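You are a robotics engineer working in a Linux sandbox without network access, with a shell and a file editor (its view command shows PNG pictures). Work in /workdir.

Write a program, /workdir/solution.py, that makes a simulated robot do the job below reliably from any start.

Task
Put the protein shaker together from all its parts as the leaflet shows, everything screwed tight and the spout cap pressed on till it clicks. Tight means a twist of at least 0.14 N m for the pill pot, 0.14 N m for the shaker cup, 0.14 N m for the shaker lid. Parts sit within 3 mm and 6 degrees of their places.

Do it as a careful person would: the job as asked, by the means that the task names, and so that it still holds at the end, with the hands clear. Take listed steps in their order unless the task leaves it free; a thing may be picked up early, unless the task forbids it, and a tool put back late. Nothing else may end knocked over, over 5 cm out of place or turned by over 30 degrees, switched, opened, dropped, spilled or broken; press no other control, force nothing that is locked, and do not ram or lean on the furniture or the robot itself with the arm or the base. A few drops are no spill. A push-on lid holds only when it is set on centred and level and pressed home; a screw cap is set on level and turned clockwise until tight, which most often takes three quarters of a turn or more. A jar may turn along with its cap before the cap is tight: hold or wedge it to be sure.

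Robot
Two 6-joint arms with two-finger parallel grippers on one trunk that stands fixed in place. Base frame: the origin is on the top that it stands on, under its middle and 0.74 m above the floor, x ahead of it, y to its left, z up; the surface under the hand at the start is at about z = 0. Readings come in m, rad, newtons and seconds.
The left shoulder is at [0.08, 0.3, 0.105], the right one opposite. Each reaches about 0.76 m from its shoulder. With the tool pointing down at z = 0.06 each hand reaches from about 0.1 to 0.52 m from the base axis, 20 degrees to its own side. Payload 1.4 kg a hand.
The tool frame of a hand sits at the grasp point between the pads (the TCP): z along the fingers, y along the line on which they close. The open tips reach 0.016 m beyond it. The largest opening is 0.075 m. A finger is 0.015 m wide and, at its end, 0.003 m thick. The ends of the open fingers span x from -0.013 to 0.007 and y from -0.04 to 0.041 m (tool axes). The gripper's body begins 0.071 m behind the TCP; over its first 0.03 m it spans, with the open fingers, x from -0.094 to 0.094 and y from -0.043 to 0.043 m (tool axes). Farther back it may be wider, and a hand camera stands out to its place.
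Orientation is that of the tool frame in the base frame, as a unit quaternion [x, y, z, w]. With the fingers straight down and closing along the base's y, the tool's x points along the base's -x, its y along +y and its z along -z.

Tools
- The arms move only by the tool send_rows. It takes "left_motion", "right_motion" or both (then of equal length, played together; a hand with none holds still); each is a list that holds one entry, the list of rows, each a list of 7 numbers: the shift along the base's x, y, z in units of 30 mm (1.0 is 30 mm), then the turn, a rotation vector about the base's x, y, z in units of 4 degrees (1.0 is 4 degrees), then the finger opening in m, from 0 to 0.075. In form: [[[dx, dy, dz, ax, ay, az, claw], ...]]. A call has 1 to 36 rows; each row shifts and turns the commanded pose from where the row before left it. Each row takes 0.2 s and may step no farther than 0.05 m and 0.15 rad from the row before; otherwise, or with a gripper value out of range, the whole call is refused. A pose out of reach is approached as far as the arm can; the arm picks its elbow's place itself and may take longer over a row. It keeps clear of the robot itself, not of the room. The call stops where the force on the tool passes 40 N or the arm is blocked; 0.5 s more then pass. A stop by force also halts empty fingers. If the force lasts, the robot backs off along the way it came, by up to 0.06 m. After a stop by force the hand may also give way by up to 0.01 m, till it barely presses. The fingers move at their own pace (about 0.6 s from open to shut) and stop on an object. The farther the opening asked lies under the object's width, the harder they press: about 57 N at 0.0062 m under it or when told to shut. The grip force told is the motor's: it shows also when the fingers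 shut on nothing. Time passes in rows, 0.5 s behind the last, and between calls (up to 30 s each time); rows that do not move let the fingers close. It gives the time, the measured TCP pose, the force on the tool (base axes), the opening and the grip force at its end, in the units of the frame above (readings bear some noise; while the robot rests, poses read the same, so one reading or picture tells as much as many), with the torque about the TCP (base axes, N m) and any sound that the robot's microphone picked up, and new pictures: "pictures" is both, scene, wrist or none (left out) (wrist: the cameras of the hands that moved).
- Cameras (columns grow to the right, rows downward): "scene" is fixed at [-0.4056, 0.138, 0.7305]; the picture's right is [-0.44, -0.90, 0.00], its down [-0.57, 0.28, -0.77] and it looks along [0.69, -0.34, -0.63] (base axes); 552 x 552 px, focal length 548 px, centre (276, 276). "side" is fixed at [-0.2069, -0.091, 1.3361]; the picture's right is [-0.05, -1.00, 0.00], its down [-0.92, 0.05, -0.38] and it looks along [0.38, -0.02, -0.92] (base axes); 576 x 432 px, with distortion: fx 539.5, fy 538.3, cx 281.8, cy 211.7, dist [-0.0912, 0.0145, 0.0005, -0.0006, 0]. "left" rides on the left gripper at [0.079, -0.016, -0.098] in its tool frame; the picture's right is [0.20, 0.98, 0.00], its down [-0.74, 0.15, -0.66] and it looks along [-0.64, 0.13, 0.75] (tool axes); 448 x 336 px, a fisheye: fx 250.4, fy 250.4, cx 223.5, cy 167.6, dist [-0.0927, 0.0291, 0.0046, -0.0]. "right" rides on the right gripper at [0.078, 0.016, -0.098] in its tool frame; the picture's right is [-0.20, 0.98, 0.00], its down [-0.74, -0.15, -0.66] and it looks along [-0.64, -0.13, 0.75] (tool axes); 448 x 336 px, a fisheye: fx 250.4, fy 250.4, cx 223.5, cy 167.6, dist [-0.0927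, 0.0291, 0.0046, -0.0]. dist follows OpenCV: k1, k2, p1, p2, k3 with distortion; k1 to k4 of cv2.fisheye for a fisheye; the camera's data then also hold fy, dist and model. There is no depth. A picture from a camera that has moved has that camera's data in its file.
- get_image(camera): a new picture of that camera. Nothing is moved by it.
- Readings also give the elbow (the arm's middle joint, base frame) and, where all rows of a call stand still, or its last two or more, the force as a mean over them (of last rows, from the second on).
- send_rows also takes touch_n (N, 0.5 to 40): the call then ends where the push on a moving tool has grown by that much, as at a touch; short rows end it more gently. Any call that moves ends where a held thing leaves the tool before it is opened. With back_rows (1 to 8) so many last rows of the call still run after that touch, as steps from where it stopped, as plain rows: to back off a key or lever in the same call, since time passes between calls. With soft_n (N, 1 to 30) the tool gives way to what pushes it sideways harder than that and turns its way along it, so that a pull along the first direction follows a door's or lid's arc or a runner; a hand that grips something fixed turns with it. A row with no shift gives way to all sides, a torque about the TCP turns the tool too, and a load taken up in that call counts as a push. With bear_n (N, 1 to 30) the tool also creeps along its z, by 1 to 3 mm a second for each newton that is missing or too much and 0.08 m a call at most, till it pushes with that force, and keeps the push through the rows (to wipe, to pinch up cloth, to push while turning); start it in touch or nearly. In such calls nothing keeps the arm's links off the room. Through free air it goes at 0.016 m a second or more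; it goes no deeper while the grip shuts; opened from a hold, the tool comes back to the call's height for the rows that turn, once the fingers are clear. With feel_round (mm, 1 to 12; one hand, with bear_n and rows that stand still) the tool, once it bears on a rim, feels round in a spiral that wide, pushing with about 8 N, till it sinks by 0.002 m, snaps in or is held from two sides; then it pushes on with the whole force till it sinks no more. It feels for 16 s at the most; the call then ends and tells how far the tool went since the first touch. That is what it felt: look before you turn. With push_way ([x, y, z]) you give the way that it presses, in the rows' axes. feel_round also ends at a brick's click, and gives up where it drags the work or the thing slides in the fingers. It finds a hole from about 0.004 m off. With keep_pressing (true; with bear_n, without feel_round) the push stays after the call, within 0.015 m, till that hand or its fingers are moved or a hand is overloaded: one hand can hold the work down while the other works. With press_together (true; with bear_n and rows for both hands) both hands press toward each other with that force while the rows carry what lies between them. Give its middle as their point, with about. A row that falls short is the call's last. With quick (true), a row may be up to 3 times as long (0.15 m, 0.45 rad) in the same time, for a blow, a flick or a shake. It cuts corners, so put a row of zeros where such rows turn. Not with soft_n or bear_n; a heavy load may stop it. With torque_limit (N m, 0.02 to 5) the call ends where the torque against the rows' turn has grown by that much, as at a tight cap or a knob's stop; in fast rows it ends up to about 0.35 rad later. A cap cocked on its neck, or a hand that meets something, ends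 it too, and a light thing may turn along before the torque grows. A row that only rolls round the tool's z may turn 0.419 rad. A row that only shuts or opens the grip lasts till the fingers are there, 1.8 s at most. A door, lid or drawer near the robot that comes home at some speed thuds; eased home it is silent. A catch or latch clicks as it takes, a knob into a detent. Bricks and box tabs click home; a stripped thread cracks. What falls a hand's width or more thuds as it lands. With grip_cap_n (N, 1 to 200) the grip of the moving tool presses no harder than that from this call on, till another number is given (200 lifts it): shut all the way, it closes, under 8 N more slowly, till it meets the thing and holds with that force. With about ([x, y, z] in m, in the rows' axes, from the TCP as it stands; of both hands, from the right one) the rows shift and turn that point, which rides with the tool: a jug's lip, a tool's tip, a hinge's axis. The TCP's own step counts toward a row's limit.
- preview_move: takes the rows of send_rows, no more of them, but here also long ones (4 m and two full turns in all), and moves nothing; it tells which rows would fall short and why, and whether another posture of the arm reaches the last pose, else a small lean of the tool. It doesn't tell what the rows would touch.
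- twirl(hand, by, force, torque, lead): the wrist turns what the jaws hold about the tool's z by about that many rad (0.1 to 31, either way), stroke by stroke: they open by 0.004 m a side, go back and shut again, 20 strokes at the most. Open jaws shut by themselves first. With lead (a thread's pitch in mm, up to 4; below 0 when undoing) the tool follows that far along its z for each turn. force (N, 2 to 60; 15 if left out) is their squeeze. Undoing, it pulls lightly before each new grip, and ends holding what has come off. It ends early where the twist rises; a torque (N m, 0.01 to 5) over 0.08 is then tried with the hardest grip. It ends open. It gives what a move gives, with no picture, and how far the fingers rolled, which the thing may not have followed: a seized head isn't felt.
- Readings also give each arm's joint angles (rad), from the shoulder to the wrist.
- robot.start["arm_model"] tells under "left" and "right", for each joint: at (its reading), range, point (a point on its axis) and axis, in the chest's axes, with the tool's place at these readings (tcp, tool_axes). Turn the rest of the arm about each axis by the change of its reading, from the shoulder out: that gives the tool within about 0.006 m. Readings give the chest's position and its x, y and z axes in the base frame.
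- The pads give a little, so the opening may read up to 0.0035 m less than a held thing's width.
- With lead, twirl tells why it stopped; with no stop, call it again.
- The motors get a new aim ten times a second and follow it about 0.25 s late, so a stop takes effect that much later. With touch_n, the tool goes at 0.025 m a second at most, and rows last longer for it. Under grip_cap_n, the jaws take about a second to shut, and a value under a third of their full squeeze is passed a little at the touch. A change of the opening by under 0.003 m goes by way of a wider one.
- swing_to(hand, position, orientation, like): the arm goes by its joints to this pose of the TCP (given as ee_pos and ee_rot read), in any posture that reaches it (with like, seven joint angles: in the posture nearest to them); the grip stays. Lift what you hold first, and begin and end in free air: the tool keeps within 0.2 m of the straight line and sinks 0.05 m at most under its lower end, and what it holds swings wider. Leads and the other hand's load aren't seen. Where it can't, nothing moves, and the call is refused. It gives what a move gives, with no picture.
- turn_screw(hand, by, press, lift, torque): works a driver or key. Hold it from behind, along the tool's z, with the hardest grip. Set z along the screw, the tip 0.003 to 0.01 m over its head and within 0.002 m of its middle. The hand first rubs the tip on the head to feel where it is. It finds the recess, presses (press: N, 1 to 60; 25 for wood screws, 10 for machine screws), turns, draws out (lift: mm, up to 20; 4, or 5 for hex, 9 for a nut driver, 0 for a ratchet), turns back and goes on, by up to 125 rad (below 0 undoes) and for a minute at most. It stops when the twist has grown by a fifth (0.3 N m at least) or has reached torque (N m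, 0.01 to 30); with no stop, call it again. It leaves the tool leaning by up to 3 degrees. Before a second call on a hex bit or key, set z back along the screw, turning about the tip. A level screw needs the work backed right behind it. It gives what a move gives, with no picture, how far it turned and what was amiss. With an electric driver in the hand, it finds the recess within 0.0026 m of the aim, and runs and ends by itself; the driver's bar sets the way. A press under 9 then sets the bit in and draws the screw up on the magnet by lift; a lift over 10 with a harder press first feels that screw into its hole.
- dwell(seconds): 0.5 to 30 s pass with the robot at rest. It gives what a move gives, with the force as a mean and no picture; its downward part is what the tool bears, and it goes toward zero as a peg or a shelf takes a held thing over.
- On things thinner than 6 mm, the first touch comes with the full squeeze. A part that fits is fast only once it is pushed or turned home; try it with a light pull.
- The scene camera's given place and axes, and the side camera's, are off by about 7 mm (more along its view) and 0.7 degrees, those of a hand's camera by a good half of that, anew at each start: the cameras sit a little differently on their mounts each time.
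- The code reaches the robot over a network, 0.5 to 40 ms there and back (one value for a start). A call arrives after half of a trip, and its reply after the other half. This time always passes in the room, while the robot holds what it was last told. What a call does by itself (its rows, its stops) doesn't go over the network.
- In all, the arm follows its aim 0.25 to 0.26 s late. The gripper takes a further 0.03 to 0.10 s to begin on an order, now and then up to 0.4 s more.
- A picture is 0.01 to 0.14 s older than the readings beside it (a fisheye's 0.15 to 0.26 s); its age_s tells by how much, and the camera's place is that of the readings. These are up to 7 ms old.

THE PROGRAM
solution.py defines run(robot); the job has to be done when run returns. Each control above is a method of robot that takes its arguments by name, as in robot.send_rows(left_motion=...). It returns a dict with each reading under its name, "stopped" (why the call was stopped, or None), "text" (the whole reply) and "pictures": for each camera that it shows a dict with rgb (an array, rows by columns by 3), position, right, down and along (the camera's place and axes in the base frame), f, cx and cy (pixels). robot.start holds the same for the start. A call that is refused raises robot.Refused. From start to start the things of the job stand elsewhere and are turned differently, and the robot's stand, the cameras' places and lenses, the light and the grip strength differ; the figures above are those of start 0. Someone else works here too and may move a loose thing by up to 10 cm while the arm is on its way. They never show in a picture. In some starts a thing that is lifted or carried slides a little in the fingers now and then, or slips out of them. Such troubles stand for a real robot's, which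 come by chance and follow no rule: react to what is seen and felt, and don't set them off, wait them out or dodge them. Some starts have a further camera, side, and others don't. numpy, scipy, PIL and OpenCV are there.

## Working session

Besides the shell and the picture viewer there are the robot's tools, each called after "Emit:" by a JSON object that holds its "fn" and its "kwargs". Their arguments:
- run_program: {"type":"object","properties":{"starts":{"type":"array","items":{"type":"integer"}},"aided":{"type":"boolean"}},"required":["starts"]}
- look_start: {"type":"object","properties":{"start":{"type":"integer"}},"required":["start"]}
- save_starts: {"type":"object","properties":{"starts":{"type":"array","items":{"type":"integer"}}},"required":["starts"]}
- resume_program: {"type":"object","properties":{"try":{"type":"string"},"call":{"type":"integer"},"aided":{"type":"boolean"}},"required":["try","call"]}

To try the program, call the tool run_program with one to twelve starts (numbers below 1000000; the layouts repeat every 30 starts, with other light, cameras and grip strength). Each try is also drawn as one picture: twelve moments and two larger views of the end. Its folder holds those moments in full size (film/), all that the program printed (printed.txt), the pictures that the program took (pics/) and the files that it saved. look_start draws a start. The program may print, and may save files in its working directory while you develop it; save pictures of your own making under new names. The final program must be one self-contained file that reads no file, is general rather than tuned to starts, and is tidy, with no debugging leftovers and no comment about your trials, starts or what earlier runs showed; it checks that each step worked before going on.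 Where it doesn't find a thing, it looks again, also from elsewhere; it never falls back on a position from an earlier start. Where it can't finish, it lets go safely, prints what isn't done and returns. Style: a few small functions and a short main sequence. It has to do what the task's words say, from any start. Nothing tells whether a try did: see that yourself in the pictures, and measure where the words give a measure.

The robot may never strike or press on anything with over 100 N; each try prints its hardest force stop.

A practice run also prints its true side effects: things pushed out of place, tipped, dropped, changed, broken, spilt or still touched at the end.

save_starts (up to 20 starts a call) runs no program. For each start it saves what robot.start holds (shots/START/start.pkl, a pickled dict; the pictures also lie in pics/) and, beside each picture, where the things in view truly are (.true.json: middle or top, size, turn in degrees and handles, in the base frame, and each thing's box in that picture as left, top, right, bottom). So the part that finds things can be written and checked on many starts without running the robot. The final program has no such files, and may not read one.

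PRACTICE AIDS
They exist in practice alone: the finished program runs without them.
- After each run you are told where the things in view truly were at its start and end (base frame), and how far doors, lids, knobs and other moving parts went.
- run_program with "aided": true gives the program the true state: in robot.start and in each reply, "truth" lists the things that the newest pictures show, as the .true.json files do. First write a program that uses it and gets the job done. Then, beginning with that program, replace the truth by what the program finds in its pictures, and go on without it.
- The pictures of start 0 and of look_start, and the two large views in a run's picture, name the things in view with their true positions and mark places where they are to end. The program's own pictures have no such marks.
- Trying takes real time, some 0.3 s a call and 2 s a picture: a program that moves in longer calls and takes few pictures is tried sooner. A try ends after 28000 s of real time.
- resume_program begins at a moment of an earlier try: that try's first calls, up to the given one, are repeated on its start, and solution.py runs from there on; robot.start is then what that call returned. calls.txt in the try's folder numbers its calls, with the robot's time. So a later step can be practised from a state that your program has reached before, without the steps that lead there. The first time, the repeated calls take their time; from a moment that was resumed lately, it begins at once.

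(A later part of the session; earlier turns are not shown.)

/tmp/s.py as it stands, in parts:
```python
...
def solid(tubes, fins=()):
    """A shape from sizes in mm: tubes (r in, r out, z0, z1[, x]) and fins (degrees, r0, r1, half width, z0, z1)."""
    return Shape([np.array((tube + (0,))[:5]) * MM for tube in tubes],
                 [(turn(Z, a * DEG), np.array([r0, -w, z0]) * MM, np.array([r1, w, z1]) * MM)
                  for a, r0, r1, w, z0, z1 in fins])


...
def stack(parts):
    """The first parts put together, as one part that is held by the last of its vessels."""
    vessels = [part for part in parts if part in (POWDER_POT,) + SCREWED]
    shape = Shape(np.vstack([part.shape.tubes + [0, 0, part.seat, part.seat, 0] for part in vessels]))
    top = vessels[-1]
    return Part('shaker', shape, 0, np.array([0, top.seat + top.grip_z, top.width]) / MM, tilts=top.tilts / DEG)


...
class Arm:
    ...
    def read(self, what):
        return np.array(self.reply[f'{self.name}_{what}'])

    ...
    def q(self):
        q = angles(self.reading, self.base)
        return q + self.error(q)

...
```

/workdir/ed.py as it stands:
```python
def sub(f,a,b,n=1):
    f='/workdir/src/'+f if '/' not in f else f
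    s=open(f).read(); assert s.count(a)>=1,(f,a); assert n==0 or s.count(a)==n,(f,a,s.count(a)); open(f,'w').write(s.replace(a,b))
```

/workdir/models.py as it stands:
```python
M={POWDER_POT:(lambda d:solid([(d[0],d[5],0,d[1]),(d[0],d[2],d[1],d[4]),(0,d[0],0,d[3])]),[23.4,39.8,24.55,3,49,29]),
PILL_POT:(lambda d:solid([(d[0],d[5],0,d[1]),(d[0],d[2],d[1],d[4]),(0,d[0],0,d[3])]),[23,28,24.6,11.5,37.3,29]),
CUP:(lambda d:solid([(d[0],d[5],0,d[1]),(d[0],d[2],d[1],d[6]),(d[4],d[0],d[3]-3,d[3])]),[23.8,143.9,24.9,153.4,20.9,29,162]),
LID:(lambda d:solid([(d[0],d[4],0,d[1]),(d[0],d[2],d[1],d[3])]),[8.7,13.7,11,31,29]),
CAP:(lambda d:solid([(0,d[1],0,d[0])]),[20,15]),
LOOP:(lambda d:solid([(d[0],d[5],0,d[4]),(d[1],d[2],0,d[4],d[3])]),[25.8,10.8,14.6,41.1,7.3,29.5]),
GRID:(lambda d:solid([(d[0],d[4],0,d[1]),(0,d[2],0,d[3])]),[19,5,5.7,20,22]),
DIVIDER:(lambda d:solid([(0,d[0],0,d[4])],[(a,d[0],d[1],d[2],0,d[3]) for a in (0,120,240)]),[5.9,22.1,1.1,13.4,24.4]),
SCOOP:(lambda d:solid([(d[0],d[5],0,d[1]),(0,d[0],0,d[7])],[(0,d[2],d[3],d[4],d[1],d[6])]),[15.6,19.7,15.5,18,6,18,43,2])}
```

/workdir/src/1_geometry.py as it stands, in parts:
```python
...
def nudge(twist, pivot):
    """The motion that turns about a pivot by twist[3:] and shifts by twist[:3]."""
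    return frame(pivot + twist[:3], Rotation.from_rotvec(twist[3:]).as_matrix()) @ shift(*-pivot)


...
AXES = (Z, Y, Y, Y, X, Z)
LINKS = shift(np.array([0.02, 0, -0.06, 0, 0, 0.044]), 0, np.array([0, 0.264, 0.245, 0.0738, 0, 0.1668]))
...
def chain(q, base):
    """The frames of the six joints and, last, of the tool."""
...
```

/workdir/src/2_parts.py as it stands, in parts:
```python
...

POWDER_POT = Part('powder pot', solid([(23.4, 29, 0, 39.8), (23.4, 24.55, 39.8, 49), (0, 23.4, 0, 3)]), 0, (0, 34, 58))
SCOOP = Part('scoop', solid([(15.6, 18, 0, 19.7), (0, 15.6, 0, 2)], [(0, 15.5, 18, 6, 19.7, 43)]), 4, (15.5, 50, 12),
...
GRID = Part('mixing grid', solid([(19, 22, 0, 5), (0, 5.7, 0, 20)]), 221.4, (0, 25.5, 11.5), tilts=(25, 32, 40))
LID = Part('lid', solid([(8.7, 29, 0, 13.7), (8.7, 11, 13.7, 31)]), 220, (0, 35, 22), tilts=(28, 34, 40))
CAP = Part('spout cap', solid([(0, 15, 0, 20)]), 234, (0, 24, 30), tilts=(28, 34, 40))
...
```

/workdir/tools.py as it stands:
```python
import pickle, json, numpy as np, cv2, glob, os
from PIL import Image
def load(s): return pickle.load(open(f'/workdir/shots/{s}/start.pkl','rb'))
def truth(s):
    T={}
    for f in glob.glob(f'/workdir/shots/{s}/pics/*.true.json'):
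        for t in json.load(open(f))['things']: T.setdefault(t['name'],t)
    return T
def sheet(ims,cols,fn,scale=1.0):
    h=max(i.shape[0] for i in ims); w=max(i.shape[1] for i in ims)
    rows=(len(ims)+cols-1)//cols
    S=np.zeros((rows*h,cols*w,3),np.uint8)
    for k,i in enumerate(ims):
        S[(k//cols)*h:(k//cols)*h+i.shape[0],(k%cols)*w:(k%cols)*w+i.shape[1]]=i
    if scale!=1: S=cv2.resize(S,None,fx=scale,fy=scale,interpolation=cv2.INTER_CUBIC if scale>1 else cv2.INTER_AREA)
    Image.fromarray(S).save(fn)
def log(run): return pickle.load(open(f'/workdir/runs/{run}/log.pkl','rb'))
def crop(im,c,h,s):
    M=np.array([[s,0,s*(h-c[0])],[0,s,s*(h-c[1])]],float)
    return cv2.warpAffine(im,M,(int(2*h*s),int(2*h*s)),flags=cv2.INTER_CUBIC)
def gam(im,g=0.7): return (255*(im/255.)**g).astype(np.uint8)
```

View /workdir/v/a.png

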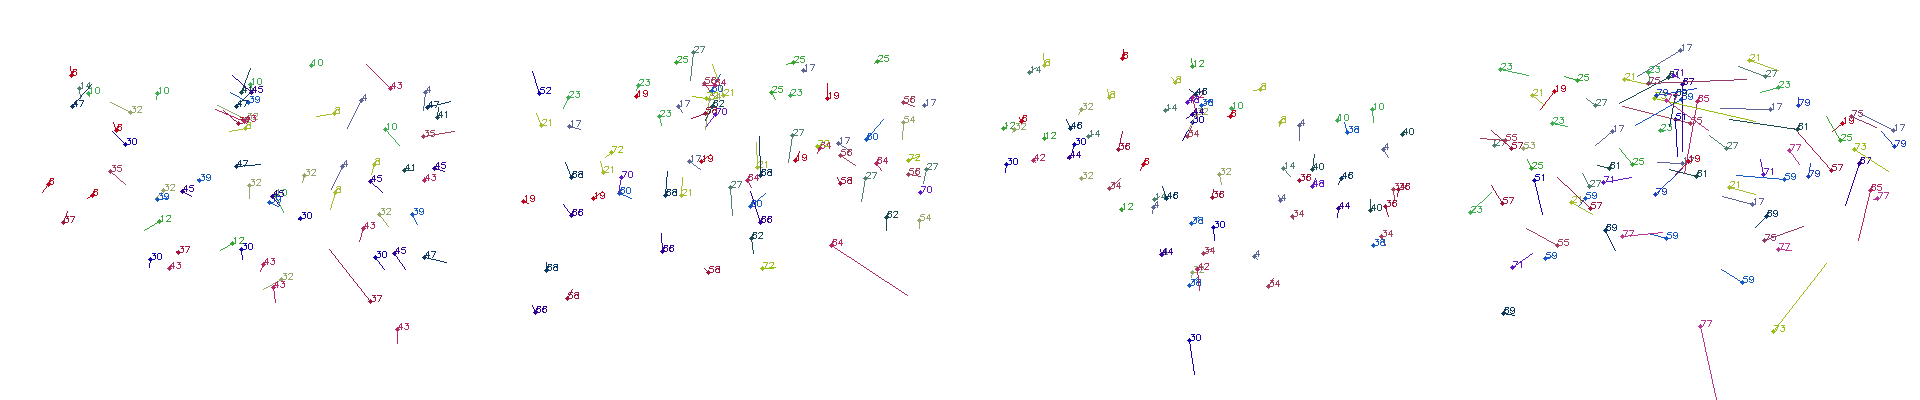

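```bash
cd /workdir && cat > bear2.py <<'E'
import sys; from tools import *
from scipy.optimize import least_squares
exec(open('src/1_geometry.py').read()); np.set_printoptions(precision=1,suppress=True,linewidth=220)
L0=LINKS.copy()
def grav(q,base):
    F=chain(q,base); C=[(1,[0,0,.13],1.2),(2,[-.05,0,.12],.9),(3,[-.01,0,.05],.4),(4,[0,0,.02],.4),(5,[.015,0,.08],.6)]
    return np.stack([sum(m*(F[j][:,:3,AXES[j]]*np.cross((F[k]@np.r_[c,1])[:,:3]-F[j][:,:3,3],[0,0,-9.81])).sum(1) for k,c,m in C if k>=j) for j in range(6)],1)
SD=dict(off=[.04]*6,comp=[.03]*6,play=[.02]*6,way=[.02]*6,gain=[.02]*6,mount=[.003]*3+[.01]*3,bxyz=[.01]*3+[0]*3,brot=[0]*3+[.02]*3,link=[.005]*6,lat=[.005]*6)
SETS=eval(os.environ.get('SETS',"['','bxyz','bxyz brot','link','bxyz comp','bxyz play','bxyz way','bxyz gain','bxyz mount','bxyz link','bxyz lat']"))
for run in sys.argv[1:]:
  for name,(mount,base,S) in pickle.load(open(f'/tmp/bear_{run}.pkl','rb')).items():
    K=np.array([s[0] for s in S]); q,way,a,b=[np.array([s[i] for s in S]) for i in (2,3,4,5)]; g=grav(q,base); a=a/norm(a,axis=1,keepdims=True)
    def res(x,keys):
        d={k:np.zeros(6) for k in SD}; d.update(zip(keys,x.reshape(-1,6))); LINKS[:]=L0; LINKS[:,Z,3]+=d['link']; LINKS[:,Y,3]+=d['lat']
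        C=chain(q+d['off']+d['comp']*g+d['play']*np.tanh(g/0.05)+d['way']*way+d['gain']*(q-q.mean(0)),base@nudge(d['bxyz']+d['brot'],np.zeros(3)))[-1]@nudge(d['mount'],np.zeros(3))@mount
        p=np.einsum('nji,nj->ni',C[:,:3,:3],b-C[:,:3,3]); return p/norm(p,axis=1,keepdims=True)-a
    print(run,name,len(S))
    for tag in SETS:
        keys=['off']+tag.split(); P=np.ravel([SD[k] for k in keys]); x=0*P
        for sc in (0.02,0.003): x=least_squares(lambda y:np.r_[res(y*P,keys).ravel()/sc,y*0.004/sc],x,loss='soft_l1').x
        e=norm(res(x*P,keys),axis=1)*1e3; x=(x*P).reshape(-1,6)
        print('  %12s med %.1f p80 %.1f'%(tag,np.median(e),np.percentile(e,80)),*[v*(1e3 if k in('mount','bxyz','link','lat') else 57.3) for k,v in zip(keys,x)])
E
python3 bear2.py 014_start9 014_start0;  python3 -c "
from tools import *
for s in (0,4,9): st=load(s); print(st['chest position'],st['arm_model']['right'][0] if isinstance(st['arm_model']['right'],list) else str(st['arm_model']['right'])[:500])"
```

```text
014_start9 left 65
               med 10.6 p80 15.9 [-1.3  0.2 -0.4 -1.5 -2.3 -0.4]
          bxyz med 5.6 p80 7.8 [-0.5  0.6  0.1 -2.7 -2.6 -0. ] [-9.9 -2.1  4.6  0.   0.   0. ]
     bxyz brot med 4.1 p80 6.6 [-0.3  1.9  0.1 -2.8 -2.3 -0.1] [-10.4  -2.5   3.   -0.   -0.    0. ] [-0.   0.   0.  -0.5 -1.6 -0.1]
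          link med 6.6 p80 12.3 [-1.3  0.2  1.5 -4.3 -2.3 -0.1] [ 3.  -0.8 -4.8 -2.5 -0.9 -0.9]
     bxyz comp med 3.7 p80 6.7 [-0.5 -1.1  1.2 -2.7 -2.6  0. ] [-8.  -4.   1.4 -0.  -0.   0. ] [ 0.   0.1 -0.1  0.6  0.7  0. ]
     bxyz play med 5.0 p80 7.3 [-0.4  0.4 -0.1 -2.6 -2.6 -0. ] [-10.1  -2.5   3.7   0.    0.   -0. ] [ 0.   0.1 -0.   0.1  0.1  0.4]
      bxyz way med 4.7 p80 6.8 [-0.4  0.4  0.7 -3.2 -2.7 -0. ] [-9.8 -2.7  5.8 -0.  -0.  -0. ] [ 0.  -0.1 -0.1  0.   0.   0. ]
     bxyz gain med 3.8 p80 6.5 [-0.4 -0.6 -0.3 -1.5 -2.6  0. ] [-8.3 -4.  -2.7 -0.   0.  -0. ] [-0.   0.8  0.1 -0.6 -0.2  0.1]
    bxyz mount med 3.6 p80 6.7 [-0.5  0.5  0.2 -2.5 -2.5 -0. ] [-7.6 -3.1  2.7  0.  -0.  -0. ] [  0.2  -0.7  -2.7  -5.  -10.5   0.3]
     bxyz link med 3.8 p80 6.6 [-0.5  0.5  0.4 -3.3 -2.6  0. ] [-8.4 -3.4  0.4  0.   0.  -0. ] [ 0.1  0.6 -2.1 -3.3 -0.4 -0.4]
      bxyz lat med 5.0 p80 6.8 [-0.4  0.6  0.4 -3.  -2.9  0.1] [-6.4  0.7  6.4 -0.  -0.  -0. ] [-1.  -1.  -1.  -1.  -2.2  0.3]
014_start9 right 70
               med 9.1 p80 13.3 [-1.1  1.1 -1.5  2.2 -1.   4.8]
          bxyz med 5.4 p80 7.7 [ 0.2  1.1  0.1  0.8 -1.5  5.4] [ 8.2 -9.4  7.   0.   0.   0. ]
     bxyz brot med 3.4 p80 6.1 [-0.1  1.5  0.2  0.7 -1.5  5.4] [ 5.2 -6.9  4.7  0.  -0.  -0. ] [ 0.  -0.   0.  -0.3 -1.1 -0. ]
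          link med 7.3 p80 12.3 [-1.   1.7 -1.9  2.1 -1.1  4.8] [-7.9  1.7 -1.5 -7.2 -0.5 -0.5]
     bxyz comp med 4.7 p80 7.0 [ 0.1 -0.3  1.2  1.3 -1.5  5.3] [ 8.9 -8.2 -1.2 -0.  -0.   0. ] [ 0.   0.1 -0.3  1.  -0.3 -0.1]
     bxyz play med 4.6 p80 7.5 [ 0.1  0.9 -0.1  0.6 -1.4  5.5] [ 7.6 -8.8  5.4  0.   0.   0. ] [-0.   0.2 -0.   0.4 -0.1 -1.4]
      bxyz way med 5.1 p80 7.3 [ 0.2  1.2 -0.4  1.2 -1.5  5.3] [ 7.7 -9.8  4.9 -0.  -0.  -0. ] [-0.1  0.  -0.  -0.1 -0.1 -0.1]
     bxyz gain med 4.7 p80 7.3 [ 0.2 -0.6  0.4  1.8 -1.5  5.4] [12.2 -6.8 -1.7 -0.  -0.  -0. ] [ 0.5  0.9  0.  -0.3  0.1  0. ]
    bxyz mount med 5.2 p80 7.2 [ 0.1  1.1 -0.1  1.  -1.5  5.2] [ 8.3 -9.5  3.8  0.   0.   0. ] [-0.7  1.3 -1.8  2.  -3.1  1.2]
     bxyz link med 4.4 p80 7.0 [ 0.1  1.1 -0.8  1.3 -1.4  5.3] [ 8.3 -8.5 -3.8 -0.   0.  -0. ] [-0.9  2.  -2.  -5.   0.2  0.2]
      bxyz lat med 5.4 p80 7.1 [-0.1  1.1  0.3  0.6 -1.4  5.1] [  9.2 -11.2   7.2  -0.    0.   -0. ] [ 1.3  1.3  1.3  1.3 -1.2  1.1]
014_start0 left 71
               med 5.3 p80 7.5 [-0.6  0.6  0.4 -0.6 -1.8  0.5]
          bxyz med 5.0 p80 8.2 [-0.7  0.6  0.4 -0.7 -1.7  0.5] [1.6 0.3 1.  0.  0.  0. ]
     bxyz brot med 3.7 p80 4.8 [-0.4  0.5  0.4 -0.6 -1.5  0.4] [-0.5 -1.7  2.4 -0.  -0.  -0. ] [ 0.   0.  -0.   0.7 -0.9 -0.1]
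          link med 4.8 p80 8.0 [-0.6  0.8  0.1 -0.4 -1.8  0.5] [-0.9  0.8  0.3  1.4 -1.3 -1.3]
     bxyz comp med 5.3 p80 8.4 [-0.7  0.9  0.7 -0.5 -1.7  0.5] [ 1.7  0.6  0.7  0.  -0.   0. ] [ 0.  -0.  -0.1  0.4  0.6 -0. ]
     bxyz play med 4.9 p80 8.1 [-0.8  0.5  0.2 -0.6 -1.7  0.4] [ 2.2  0.4  0.5 -0.  -0.   0. ] [ 0.   0.1  0.   0.2  0.2 -0.2]
      bxyz way med 5.3 p80 7.4 [-0.7  0.8 -0.  -0.3 -1.8  0.5] [ 1.2  0.5  0.1 -0.   0.   0. ] [-0.   0.   0.1  0.  -0.1  0.1]
     bxyz gain med 5.0 p80 8.7 [-0.7  0.6  0.  -0.1 -1.7  0.5] [ 2.1 -0.2 -0.2  0.  -0.   0. ] [ 0.1  0.1  0.  -0.2 -0.3  0. ]
    bxyz mount med 5.0 p80 7.8 [-0.7  0.7  0.2 -0.5 -1.6  0.4] [ 2.1  0.4 -1.   0.   0.  -0. ] [-0.  -0.1 -1.4 -4.9  1.4  0.5]
     bxyz link med 5.1 p80 8.2 [-0.7  0.8  0.  -0.3 -1.7  0.4] [ 1.7  0.3 -1.1 -0.  -0.   0. ] [-0.3  0.6  0.2  1.4 -1.4 -1.4]
      bxyz lat med 4.6 p80 7.0 [-0.5  0.6  0.6 -0.8 -2.   0.7] [ 4.8  1.3  1.6 -0.   0.   0. ] [-1.7 -1.7 -1.7 -1.7  0.2  0.5]
014_start0 right 78
               med 18.8 p80 34.2 [-0.8  1.8 -1.2  3.   1.6 -3.1]
          bxyz med 4.0 p80 6.9 [ 0.3 -0.1  0.4  3.4  1.3 -2.5] [15.7  1.9 -1.6  0.   0.   0. ]
     bxyz brot med 3.2 p80 5.5 [ 0.2  0.5  0.2  3.5  1.3 -2.4] [14.6  2.7 -2.7 -0.   0.  -0. ] [-0.   0.   0.  -0.1 -0.7  0. ]
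          link med 13.4 p80 26.5 [-0.6  0.4 -1.3  4.5  1.8 -2.9] [-9.4  7.   7.  -6.8  3.8  3.8]
     bxyz comp med 3.6 p80 6.9 [ 0.3 -0.4  0.3  3.6  1.3 -2.4] [15.9  2.  -3.5 -0.  -0.  -0. ] [ 0.   0.  -0.   0.3 -0.1  0. ]
     bxyz play med 3.8 p80 6.9 [ 0.3 -0.1  0.3  3.2  1.3 -2.5] [15.7  2.  -2.2 -0.  -0.   0. ] [-0.  -0.   0.1  0.3 -0.  -0.2]
      bxyz way med 4.0 p80 6.2 [ 0.4 -0.2  0.6  3.2  1.3 -2.4] [16.1  1.8 -1.4  0.  -0.  -0. ] [-0.   0.1  0.   0.   0.1 -0. ]
     bxyz gain med 4.0 p80 6.6 [ 0.3 -0.2 -0.3  4.   1.3 -2.5] [15.   1.2 -5.4 -0.  -0.  -0. ] [-0.2  0.  -0.  -0.3  0.1 -0.2]
    bxyz mount med 3.5 p80 5.5 [ 0.3 -0.1  0.2  3.6  1.2 -2.3] [16.   1.5 -3.6 -0.   0.  -0. ] [-0.3  0.9 -0.8  8.3 -3.  -2. ]
     bxyz link med 3.9 p80 6.8 [ 0.3  0.   0.   3.6  1.3 -2.5] [16.   2.2 -4.3  0.  -0.  -0. ] [-1.  -0.1 -1.2 -1.9 -0.1 -0.1]
      bxyz lat med 3.7 p80 5.5 [ 0.1  0.   0.4  3.4  1.7 -2.6] [16.2  1.4 -1.3 -0.  -0.   0. ] [0.4 0.4 0.4 0.4 1.6 0.4]
[0.0001, 0.0, 0.1049] {'at': [0.00367, 0.42865, 0.0, 1.34582, 1.36083, 1.56713, 0.00925], 'range': [[-2.58309, 3.01942], [-1.53589, 2.05949], [0.0, 0.0], [0.03491, 3.05433], [-1.53589, 1.53589], [0.03491, 3.10669], [-2.05949, 2.05949]], 'point': [[0.06, -0.3, -0.0409], [0.08, -0.2999, 0.0], [0.08, -0.2999, 0.0], [0.1897, -0.2995, 0.2402], [0.4418, -0.2986, 0.2494], [0.4818, -0.2985, 0.1756], [0.4425, -0.2985, 0.1401]], 'axis': [[0.0, 0.0, 1.0], [-0.0037, 1.0, 0.0], [0.0, 0.0, 0.0], [-0.0037, 1.0, 0.0], [-0.0037, 1.0,
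[0.0002, -0.0001, 0.1049] {'at': [0.00384, 0.43249, 0.0, 1.272, 1.43344, 1.56696, 0.01012], 'range': [[-2.58309, 3.01942], [-1.53589, 2.05949], [0.0, 0.0], [0.03491, 3.05433], [-1.53589, 1.53589], [0.03491, 3.10669], [-2.05949, 2.05949]], 'point': [[0.06, -0.3, -0.0409], [0.08, -0.2999, 0.0], [0.08, -0.2999, 0.0], [0.1907, -0.2995, 0.2397], [0.4415, -0.2985, 0.2665], [0.4812, -0.2983, 0.1927], [0.4419, -0.2984, 0.1572]], 'axis': [[0.0, 0.0, 1.0], [-0.0039, 1.0, 0.0], [0.0, 0.0, 0.0], [-0.0039, 1.0, 0.0], [-0.0039, 1.0, 0
[-0.0, -0.0, 0.105] {'at': [0.00384, 0.43319, 0.0, 1.27968, 1.42227, 1.56556, 0.00698], 'range': [[-2.58309, 3.01942], [-1.53589, 2.05949], [0.0, 0.0], [0.03491, 3.05433], [-1.53589, 1.53589], [0.03491, 3.10669], [-2.05949, 2.05949]], 'point': [[0.06, -0.3, -0.0409], [0.08, -0.2999, 0.0], [0.08, -0.2999, 0.0], [0.1908, -0.2995, 0.2397], [0.4418, -0.2985, 0.2644], [0.4818, -0.2984, 0.1906], [0.4425, -0.2983, 0.1551]], 'axis': [[0.0, 0.0, 1.0], [-0.0039, 1.0, 0.0], [0.0, 0.0, 0.0], [-0.0039, 1.0, 0.0], [-0.0039, 1.0,
```

```bash
cd /workdir
SETS="['bxyz brot']+['bxyz brot '+k for k in ('comp','play','way','gain','mount','link')]" python3 bear2.py 014_start9 014_start0 | sed 's/\[[^]]*\] \[[^]]*\] \[[^]]*\] \[/[/' | cut -c1-120
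```

```text
014_start9 left 65
     bxyz brot med 4.1 p80 6.6 [-0.3  1.9  0.1 -2.8 -2.3 -0.1] [-10.4  -2.5   3.   -0.   -0.    0. ] [-0.   0.   0.  -0.
  bxyz brot comp med 3.1 p80 5.1 [-0.   0.   0.1  0.3  1.  -0.1]
  bxyz brot play med 4.0 p80 6.4 [ 0.   0.3 -0.   0.1  0.1 -0.5]
  bxyz brot way med 3.4 p80 5.4 [ 0.  -0.1 -0.1  0.  -0.  -0. ]
  bxyz brot gain med 3.3 p80 5.1 [ 0.1  0.5  0.1 -0.5 -0.2 -0.1]
  bxyz brot mount med 3.2 p80 4.8 [-0.6 -0.4 -3.2 -3.2 -7.   0.1]
  bxyz brot link med 3.0 p80 5.1 [-0.   0.8 -0.2 -2.2 -0.6 -0.6]
014_start9 right 70
     bxyz brot med 3.4 p80 6.1 [-0.1  1.5  0.2  0.7 -1.5  5.4] [ 5.2 -6.9  4.7  0.  -0.  -0. ] [ 0.  -0.   0.  -0.3 -1.1
  bxyz brot comp med 2.9 p80 4.6 [-0.   0.  -0.4  1.2 -0.2 -0. ]
  bxyz brot play med 2.8 p80 5.2 [-0.   0.2  0.   0.4 -0.1 -0.5]
  bxyz brot way med 3.0 p80 4.9 [-0.1  0.   0.  -0.1 -0.1 -0.1]
  bxyz brot gain med 3.0 p80 4.7 [ 0.3  0.8  0.  -0.5  0.1 -0.3]
  bxyz brot mount med 2.9 p80 5.1 [-1.1  0.3 -3.4 -2.1 -3.9  1.7]
  bxyz brot link med 2.8 p80 4.9 [-0.9  1.8 -1.1 -4.5 -0.1 -0.1]
014_start0 left 71
     bxyz brot med 3.7 p80 4.8 [-0.4  0.5  0.4 -0.6 -1.5  0.4] [-0.5 -1.7  2.4 -0.  -0.  -0. ] [ 0.   0.  -0.   0.7 -0.9
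  bxyz brot comp med 2.8 p80 5.1 [-0.   0.   0.   0.3  1.  -0. ]
  bxyz brot play med 3.3 p80 4.5 [-0.   0.1  0.1  0.2  0.2 -0.1]
  bxyz brot way med 2.9 p80 4.0 [ 0.  -0.   0.  -0.  -0.1  0. ]
  bxyz brot gain med 2.8 p80 4.8 [ 0.3  0.3  0.  -0.4 -0.4  0.1]
  bxyz brot mount med 2.6 p80 4.3 [-0.7  1.1 -2.8  1.1  1.3 -0.1]
  bxyz brot link med 2.9 p80 4.7 [-0.3  0.5  0.6  0.3 -1.3 -1.3]
014_start0 right 78
     bxyz brot med 3.2 p80 5.5 [ 0.2  0.5  0.2  3.5  1.3 -2.4] [14.6  2.7 -2.7 -0.   0.  -0. ] [-0.   0.   0.  -0.1 -0.7
  bxyz brot comp med 3.1 p80 4.7 [ 0.   0.  -0.   0.4  0.6  0. ]
  bxyz brot play med 3.3 p80 5.4 [0.  0.1 0.  0.2 0.  0. ]
  bxyz brot way med 3.0 p80 5.2 [-0.   0.1  0.  -0.   0.  -0.1]
  bxyz brot gain med 3.0 p80 4.9 [-0.1  0.2 -0.  -0.4 -0.1 -0.2]
  bxyz brot mount med 3.2 p80 4.3 [-0.9  0.4 -1.9  4.7  0.2 -1.7]
  bxyz brot link med 3.3 p80 5.2 [-1.2 -0.2 -0.5 -1.9 -0.4 -0.4]
```

Emit:
{"fn": "run_program", "kwargs": {"starts": [3,12,4], "aided": true}}

```text
start 3: the program ran to its end; ended at 164 s after 78 calls; force stops 0; side effects: none; picture: runs/015_start3/film.png
truly, at the start (base frame, m): powder pot middle [0.156, -0.126, 0.025], turned -71.0 degrees; powder scoop middle [0.247, -0.016, 0.022], turned -120.0 degrees; pill divider middle [0.456, 0.009, 0.012], turned -87.0 degrees; carry loop middle [0.341, -0.406, 0.004], turned -135.0 degrees; mixing grid middle [0.238, -0.12, 0.01], turned 101.0 degrees; pill pot middle [0.352, -0.302, 0.019], turned -179.0 degrees; shaker cup middle [0.368, -0.067, 0.081], turned -130.0 degrees; shaker lid middle [0.178, -0.28, 0.016], turned -109.0 degrees; spout cap middle [0.371, -0.228, 0.01], turned -161.0 degrees; leaflet middle [0.628, -0.21, 0.133], turned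 -90.0 degrees; blue day pod middle [0.408, -0.625, 0.014], turned -84.0 degrees; green day pod middle [0.326, -0.625, 0.014], turned -93.0 degrees; red day pod middle [0.244, -0.625, 0.014], turned -86.0 degrees; orange day pod middle [0.49, -0.66, 0.014], turned -95.0 degrees; pink day pod middle [0.408, -0.695, 0.014], turned -87.0 degrees; purple day pod middle [0.326, -0.695, 0.014], turned -92.0 degrees
truly, at the end (base frame, m): powder pot middle [0.156, -0.126, 0.025], turned -71.0 degrees; powder scoop middle [0.247, -0.016, 0.022], turned -120.0 degrees; pill divider middle [0.456, 0.009, 0.012], turned -87.0 degrees; carry loop middle [0.341, -0.406, 0.004], turned -135.0 degrees; mixing grid middle [0.238, -0.12, 0.01], turned 101.0 degrees; pill pot middle [0.352, -0.302, 0.019], turned -179.0 degrees; shaker cup middle [0.368, -0.067, 0.081], turned -130.0 degrees; shaker lid middle [0.178, -0.28, 0.016], turned -109.0 degrees; spout cap middle [0.371, -0.228, 0.01], turned -161.0 degrees; red day pod middle [0.244, -0.625, 0.014], turned -86.0 degrees; green day pod middle [0.326, -0.625, 0.014], turned -93.0 degrees; blue day pod middle [0.408, -0.625, 0.014], turned -84.0 degrees; yellow day pod middle [0.244, -0.695, 0.014], turned -88.0 degrees; purple day pod middle [0.326, -0.695, 0.014], turned -92.0 degrees; leaflet middle [0.628, -0.21, 0.133], turned -90.0 degrees; pink day pod middle [0.408, -0.695, 0.014], turned -87.0 degrees
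left off [ 1.4 -0.3  0.7  1.2  2.6 -4.3  0.5]
right off [-2.3 -0.8  0.4  3.  -1.8  0.2  0.1]
err [[-1.8, -5.7], [-2.7, -3.5], [-12.4, -2.1], [-1.4, 1.0], [-1.8, -2.0], [-11.0, -1.1], [-2.2, -4.0], [-0.4, -6.8], [0.2, -3.7]]
calls 79 cpu 9

start 12: the program ran to its end; ended at 156 s after 80 calls; force stops 0; side effects: none; picture: runs/015_start12/film.png
truly, at the start (base frame, m): powder pot middle [0.108, 0.117, 0.025], turned 105.0 degrees; powder scoop middle [0.303, -0.066, 0.022], turned -37.0 degrees; pill divider middle [0.294, -0.146, 0.012], turned -74.0 degrees; carry loop middle [0.441, -0.017, 0.004], turned -138.0 degrees; mixing grid middle [0.245, 0.136, 0.01], turned 126.0 degrees; pill pot middle [0.522, -0.143, 0.019], turned -2.0 degrees; shaker cup middle [0.668, 0.062, 0.081], turned -97.0 degrees; shaker lid middle [0.446, 0.106, 0.016], turned -174.0 degrees; spout cap middle [0.318, 0.003, 0.01], turned -111.0 degrees; leaflet middle [0.39, 0.343, 0.133], turned -3.0 degrees
truly, at the end (base frame, m): powder pot middle [0.108, 0.117, 0.025], turned 105.0 degrees; powder scoop middle [0.303, -0.066, 0.022], turned -37.0 degrees; pill divider middle [0.294, -0.146, 0.012], turned -74.0 degrees; carry loop middle [0.441, -0.017, 0.004], turned -138.0 degrees; mixing grid middle [0.245, 0.136, 0.01], turned 126.0 degrees; pill pot middle [0.522, -0.143, 0.019], turned -2.0 degrees; shaker cup middle [0.668, 0.062, 0.081], turned -97.0 degrees; shaker lid middle [0.446, 0.106, 0.016], turned -174.0 degrees; spout cap middle [0.318, 0.003, 0.01], turned -111.0 degrees; leaflet middle [0.39, 0.343, 0.133], turned -3.0 degrees
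left off [-0.4  0.2 -0.8 -1.  -0.6 -0.4  0.7]
right off [-2.   0.1  0.2  2.  -0.9 -5.5  0.5]
err [[-1.0, -2.1], [-3.6, -9.6], [-6.9, -15.1], [-6.1, -10.4], [1.9, -18.8], [-2.0, -13.5], [1.3, -5.9], [2.2, -12.6], [-2.2, -9.9]]
   #72 TEXT right hand out of reach, approached as far as the arm can: row 12 (row 12: the arm would meet the other arm; short by 0.008 m and 0.035 rad)
mixing grid the right arm stopped: out of reach
   #75 TEXT right hand out of reach, approached as far as the arm can: row 1 (row 1: the arm would meet the other arm; short by 0.015 m and 0.017 rad)
lid the right arm stopped: out of reach
calls 81 cpu 8

start 4: the program ran to its end; ended at 174 s after 82 calls; force stops 0; side effects: none; picture: runs/015_start4/film.png
truly, at the start (base frame, m): powder pot middle [0.359, -0.123, 0.025], turned -166.0 degrees; powder scoop middle [0.441, -0.208, 0.022], turned 38.0 degrees; pill divider middle [0.087, -0.089, 0.012], turned 60.0 degrees; carry loop middle [0.513, -0.154, 0.004], turned -172.0 degrees; mixing grid middle [0.276, -0.175, 0.01], turned -145.0 degrees; pill pot middle [0.292, -0.041, 0.019], turned 173.0 degrees; shaker cup middle [0.252, -0.427, 0.081], turned -76.0 degrees; shaker lid middle [0.405, -0.288, 0.016], turned -116.0 degrees; spout cap middle [0.185, -0.096, 0.01], turned 129.0 degrees; red day pod middle [0.544, -0.482, 0.014], turned -41.0 degrees; green day pod middle [0.602, -0.424, 0.014], turned -48.0 degrees; blue day pod middle [0.66, -0.366, 0.014], turned -39.0 degrees; leaflet middle [0.522, 0.083, 0.133], turned -45.0 degrees; yellow day pod middle [0.593, -0.531, 0.014], turned -43.0 degrees; purple day pod middle [0.651, -0.473, 0.014], turned -47.0 degrees; pink day pod middle [0.709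, -0.415, 0.014], turned -42.0 degrees
truly, at the end (base frame, m): powder pot middle [0.359, -0.123, 0.025], turned -166.0 degrees; powder scoop middle [0.441, -0.208, 0.022], turned 38.0 degrees; pill divider middle [0.087, -0.089, 0.012], turned 60.0 degrees; carry loop middle [0.484, -0.107, 0.004], turned -171.0 degrees; mixing grid middle [0.276, -0.175, 0.01], turned -145.0 degrees; pill pot middle [0.292, -0.041, 0.019], turned 173.0 degrees; shaker cup middle [0.252, -0.427, 0.081], turned -76.0 degrees; shaker lid middle [0.405, -0.288, 0.016], turned -116.0 degrees; spout cap middle [0.185, -0.096, 0.01], turned 129.0 degrees; red day pod middle [0.544, -0.482, 0.014], turned -41.0 degrees; green day pod middle [0.602, -0.424, 0.014], turned -48.0 degrees; leaflet middle [0.522, 0.083, 0.133], turned -45.0 degrees
left off [ 0.6  0.5 -0.1  2.  -0.   1.   1. ]
right off [ 0.6 -0.  -0.3  0.   0.4 -3.3  0.6]
err [[1.4, 0.3], [1.9, -0.0], [0.3, 1.8], [-1.6, 1.3], [-0.9, -0.9], [1.8, 1.1], [0.2, 0.9], [-0.1, -0.7], [-0.5, 1.0]]
calls 83 cpu 8
```

```bash
cd /workdir && python3 - <<'E'
from ed import sub
sub('2_parts.py',"solid([(23.4, 29, 0, 39.8), (23.4, 24.55, 39.8, 49), (0, 23.4, 0, 3)])","solid([(23.4, 28.7, 0, 39.8), (23.4, 24.6, 39.8, 49), (0, 23.4, 0, 2.5)])")
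sub('2_parts.py',"solid([(8.7, 29, 0, 13.7), (8.7, 11, 13.7, 31)])","solid([(8.7, 28.7, 0, 14.3), (8.7, 10.6, 14.3, 32)])")
E
(python3 bear.py 015_start3 014_start0 015_start4 & python3 bear.py 015_start12 014_start9; wait);  SETS="['bxyz brot','bxyz brot comp mount']" python3 bear2.py 014_start9 014_start0 015_start3 015_start12 015_start4 | sed 's/ *-\?0\.  *-\?0\.  *-\?0\. \] \[ *-\?0\.  *-\?0\.  *-\?0\. /|/'
```

```text
014_start9 left 63
     bxyz brot med 4.2 p80 6.5 [-0.3  1.9  0.1 -2.8 -2.3 -0.1] [-10.2  -2.4   3.1| -0.5 -1.5 -0.1]
  bxyz brot comp mount med 3.2 p80 4.8 [-0.3  0.5  1.1 -2.6 -2.3 -0.1] [-8.1 -4.3  0.5| -0.1 -1.1 -0.1] [-0.   0.  -0.1  0.5  0.8  0. ] [-0.5 -0.1 -1.4 -3.  -5.7 -0.1]
014_start9 right 70
     bxyz brot med 3.4 p80 6.1 [-0.1  1.5  0.2  0.7 -1.5  5.4] [ 5.2 -6.9  4.9| -0.3 -1.1 -0. ]
  bxyz brot comp mount med 2.6 p80 4.5 [-0.2  0.4  1.7  1.1 -1.5  5.2] [ 5.1 -5.4 -2.2| -0.5 -0.9 -0.1] [-0.   0.  -0.4  1.  -0.1 -0. ] [-0.9  0.1 -1.9 -2.1 -2.8  1.8]
014_start0 left 71
     bxyz brot med 3.7 p80 4.7 [-0.4  0.6  0.4 -0.6 -1.5  0.4] [-0.6 -1.6  1.9|  0.6 -0.9 -0.1]
  bxyz brot comp mount med 2.4 p80 4.7 [-0.4  0.9 -0.5 -0.4 -1.5  0.3] [-1.4 -1.6  0.|  0.3 -1.2 -0.1] [-0.   0.   0.1  0.1  1.  -0. ] [-0.5  1.  -0.3  0.8  2.  -0.1]
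014_start0 right 77
     bxyz brot med 3.4 p80 5.3 [ 0.2  0.5  0.2  3.5  1.3 -2.4] [14.6  2.8 -2.5| -0.1 -0.7  0. ]
  bxyz brot comp mount med 2.8 p80 4.0 [ 0.2  0.3  0.3  3.6  1.2 -2.2] [14.8  2.6 -4.3| -0.  -0.8  0. ] [ 0.   0.  -0.1  0.5  0.8  0. ] [-0.9  0.3 -0.2  4.3 -0.1 -1.7]
015_start3 left 64
     bxyz brot med 3.8 p80 5.8 [ 0.8  0.2  1.1  0.9  2.6 -4.4] [ 6.8  5.2  2.8|  0.2 -0.3  0.2]
  bxyz brot comp mount med 2.9 p80 4.1 [ 0.7 -0.4  0.4  1.7  2.6 -4.4] [ 8.1  5.4 -1.4|  0.3 -0.3  0.2] [0.  0.  0.  0.4 0.8 0.1] [-0.9 -0.4 -0.3  0.3 -6.9 -1.6]
015_start3 right 84
     bxyz brot med 4.2 p80 7.9 [-0.3  1.3 -0.1  2.  -1.9  2.9] [ 7.9 -4.4 -0.9| -0.4 -1.4 -0.1]
  bxyz brot comp mount med 3.4 p80 5.4 [-0.3  1.4 -0.2  2.2 -2.   2.7] [ 7.4 -4.7 -3.8| -0.2 -1.7 -0.1] [ 0.   0.  -0.1  0.8  0.8  0.2] [-1.   0.3 -0.5  3.1  3.6  1.5]
015_start12 left 86
     bxyz brot med 3.8 p80 6.4 [ 0.1  0.9  0.2 -1.8 -0.3 -0.4] [-6.7 -0.1  3.4| -0.  -0.7  0. ]
  bxyz brot comp mount med 2.3 p80 3.9 [ 0.  -0.5  0.3 -1.4 -0.4 -0.4] [-6.3 -0.8 -1.6|  0.1 -0.5  0. ] [ 0.   0.1 -0.   0.6  0.8  0. ] [-1.4  0.1 -0.7 -1.3  0.2 -0.5]
015_start12 right 53
     bxyz brot med 2.8 p80 4.7 [-0.1  0.9  0.3  2.1 -1.  -5. ] [10.9  2.4  0.| -0.2 -0.9 -0. ]
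  bxyz brot comp mount med 2.6 p80 4.6 [-0.2  0.5  0.8  2.3 -1.  -5. ] [10.5  3.  -2.4| -0.  -1.1 -0.1] [ 0.   0.  -0.1  0.7  1.   0. ] [-0.4 -0.2  0.7 -0.7 -4.  -1.7]
015_start4 left 51
     bxyz brot med 4.1 p80 7.7 [0.2 1.3 0.9 1.2 1.3 0.6] [ 8.7  2.7  3.1|  0.  -0.9  0. ]
  bxyz brot comp mount med 3.4 p80 6.5 [ 0.1 -0.3  2.2  1.8  1.2  0.5] [ 9.8  1.3 -5.2|  0.2 -0.8  0. ] [ 0.   0.1 -0.3  0.8  0.4  0. ] [-1.5  0.1 -1.3 -2.8 -6.3  0.5]
015_start4 right 87
     bxyz brot med 3.5 p80 5.3 [ 0.   0.6  0.4 -0.4  0.1 -3.8] [ 0.2  2.8  1.3| -0.2 -0.9  0. ]
  bxyz brot comp mount med 2.5 p80 4.2 [ 0.1  0.1 -0.  -0.   0.1 -3.6] [ 0.6  2.5 -1.6| -0.1 -0.9  0. ] [-0.   0.   0.1  0.3  0.9  0. ] [-0.6  0.1 -0.6  0.9 -0.3 -1.8]
```

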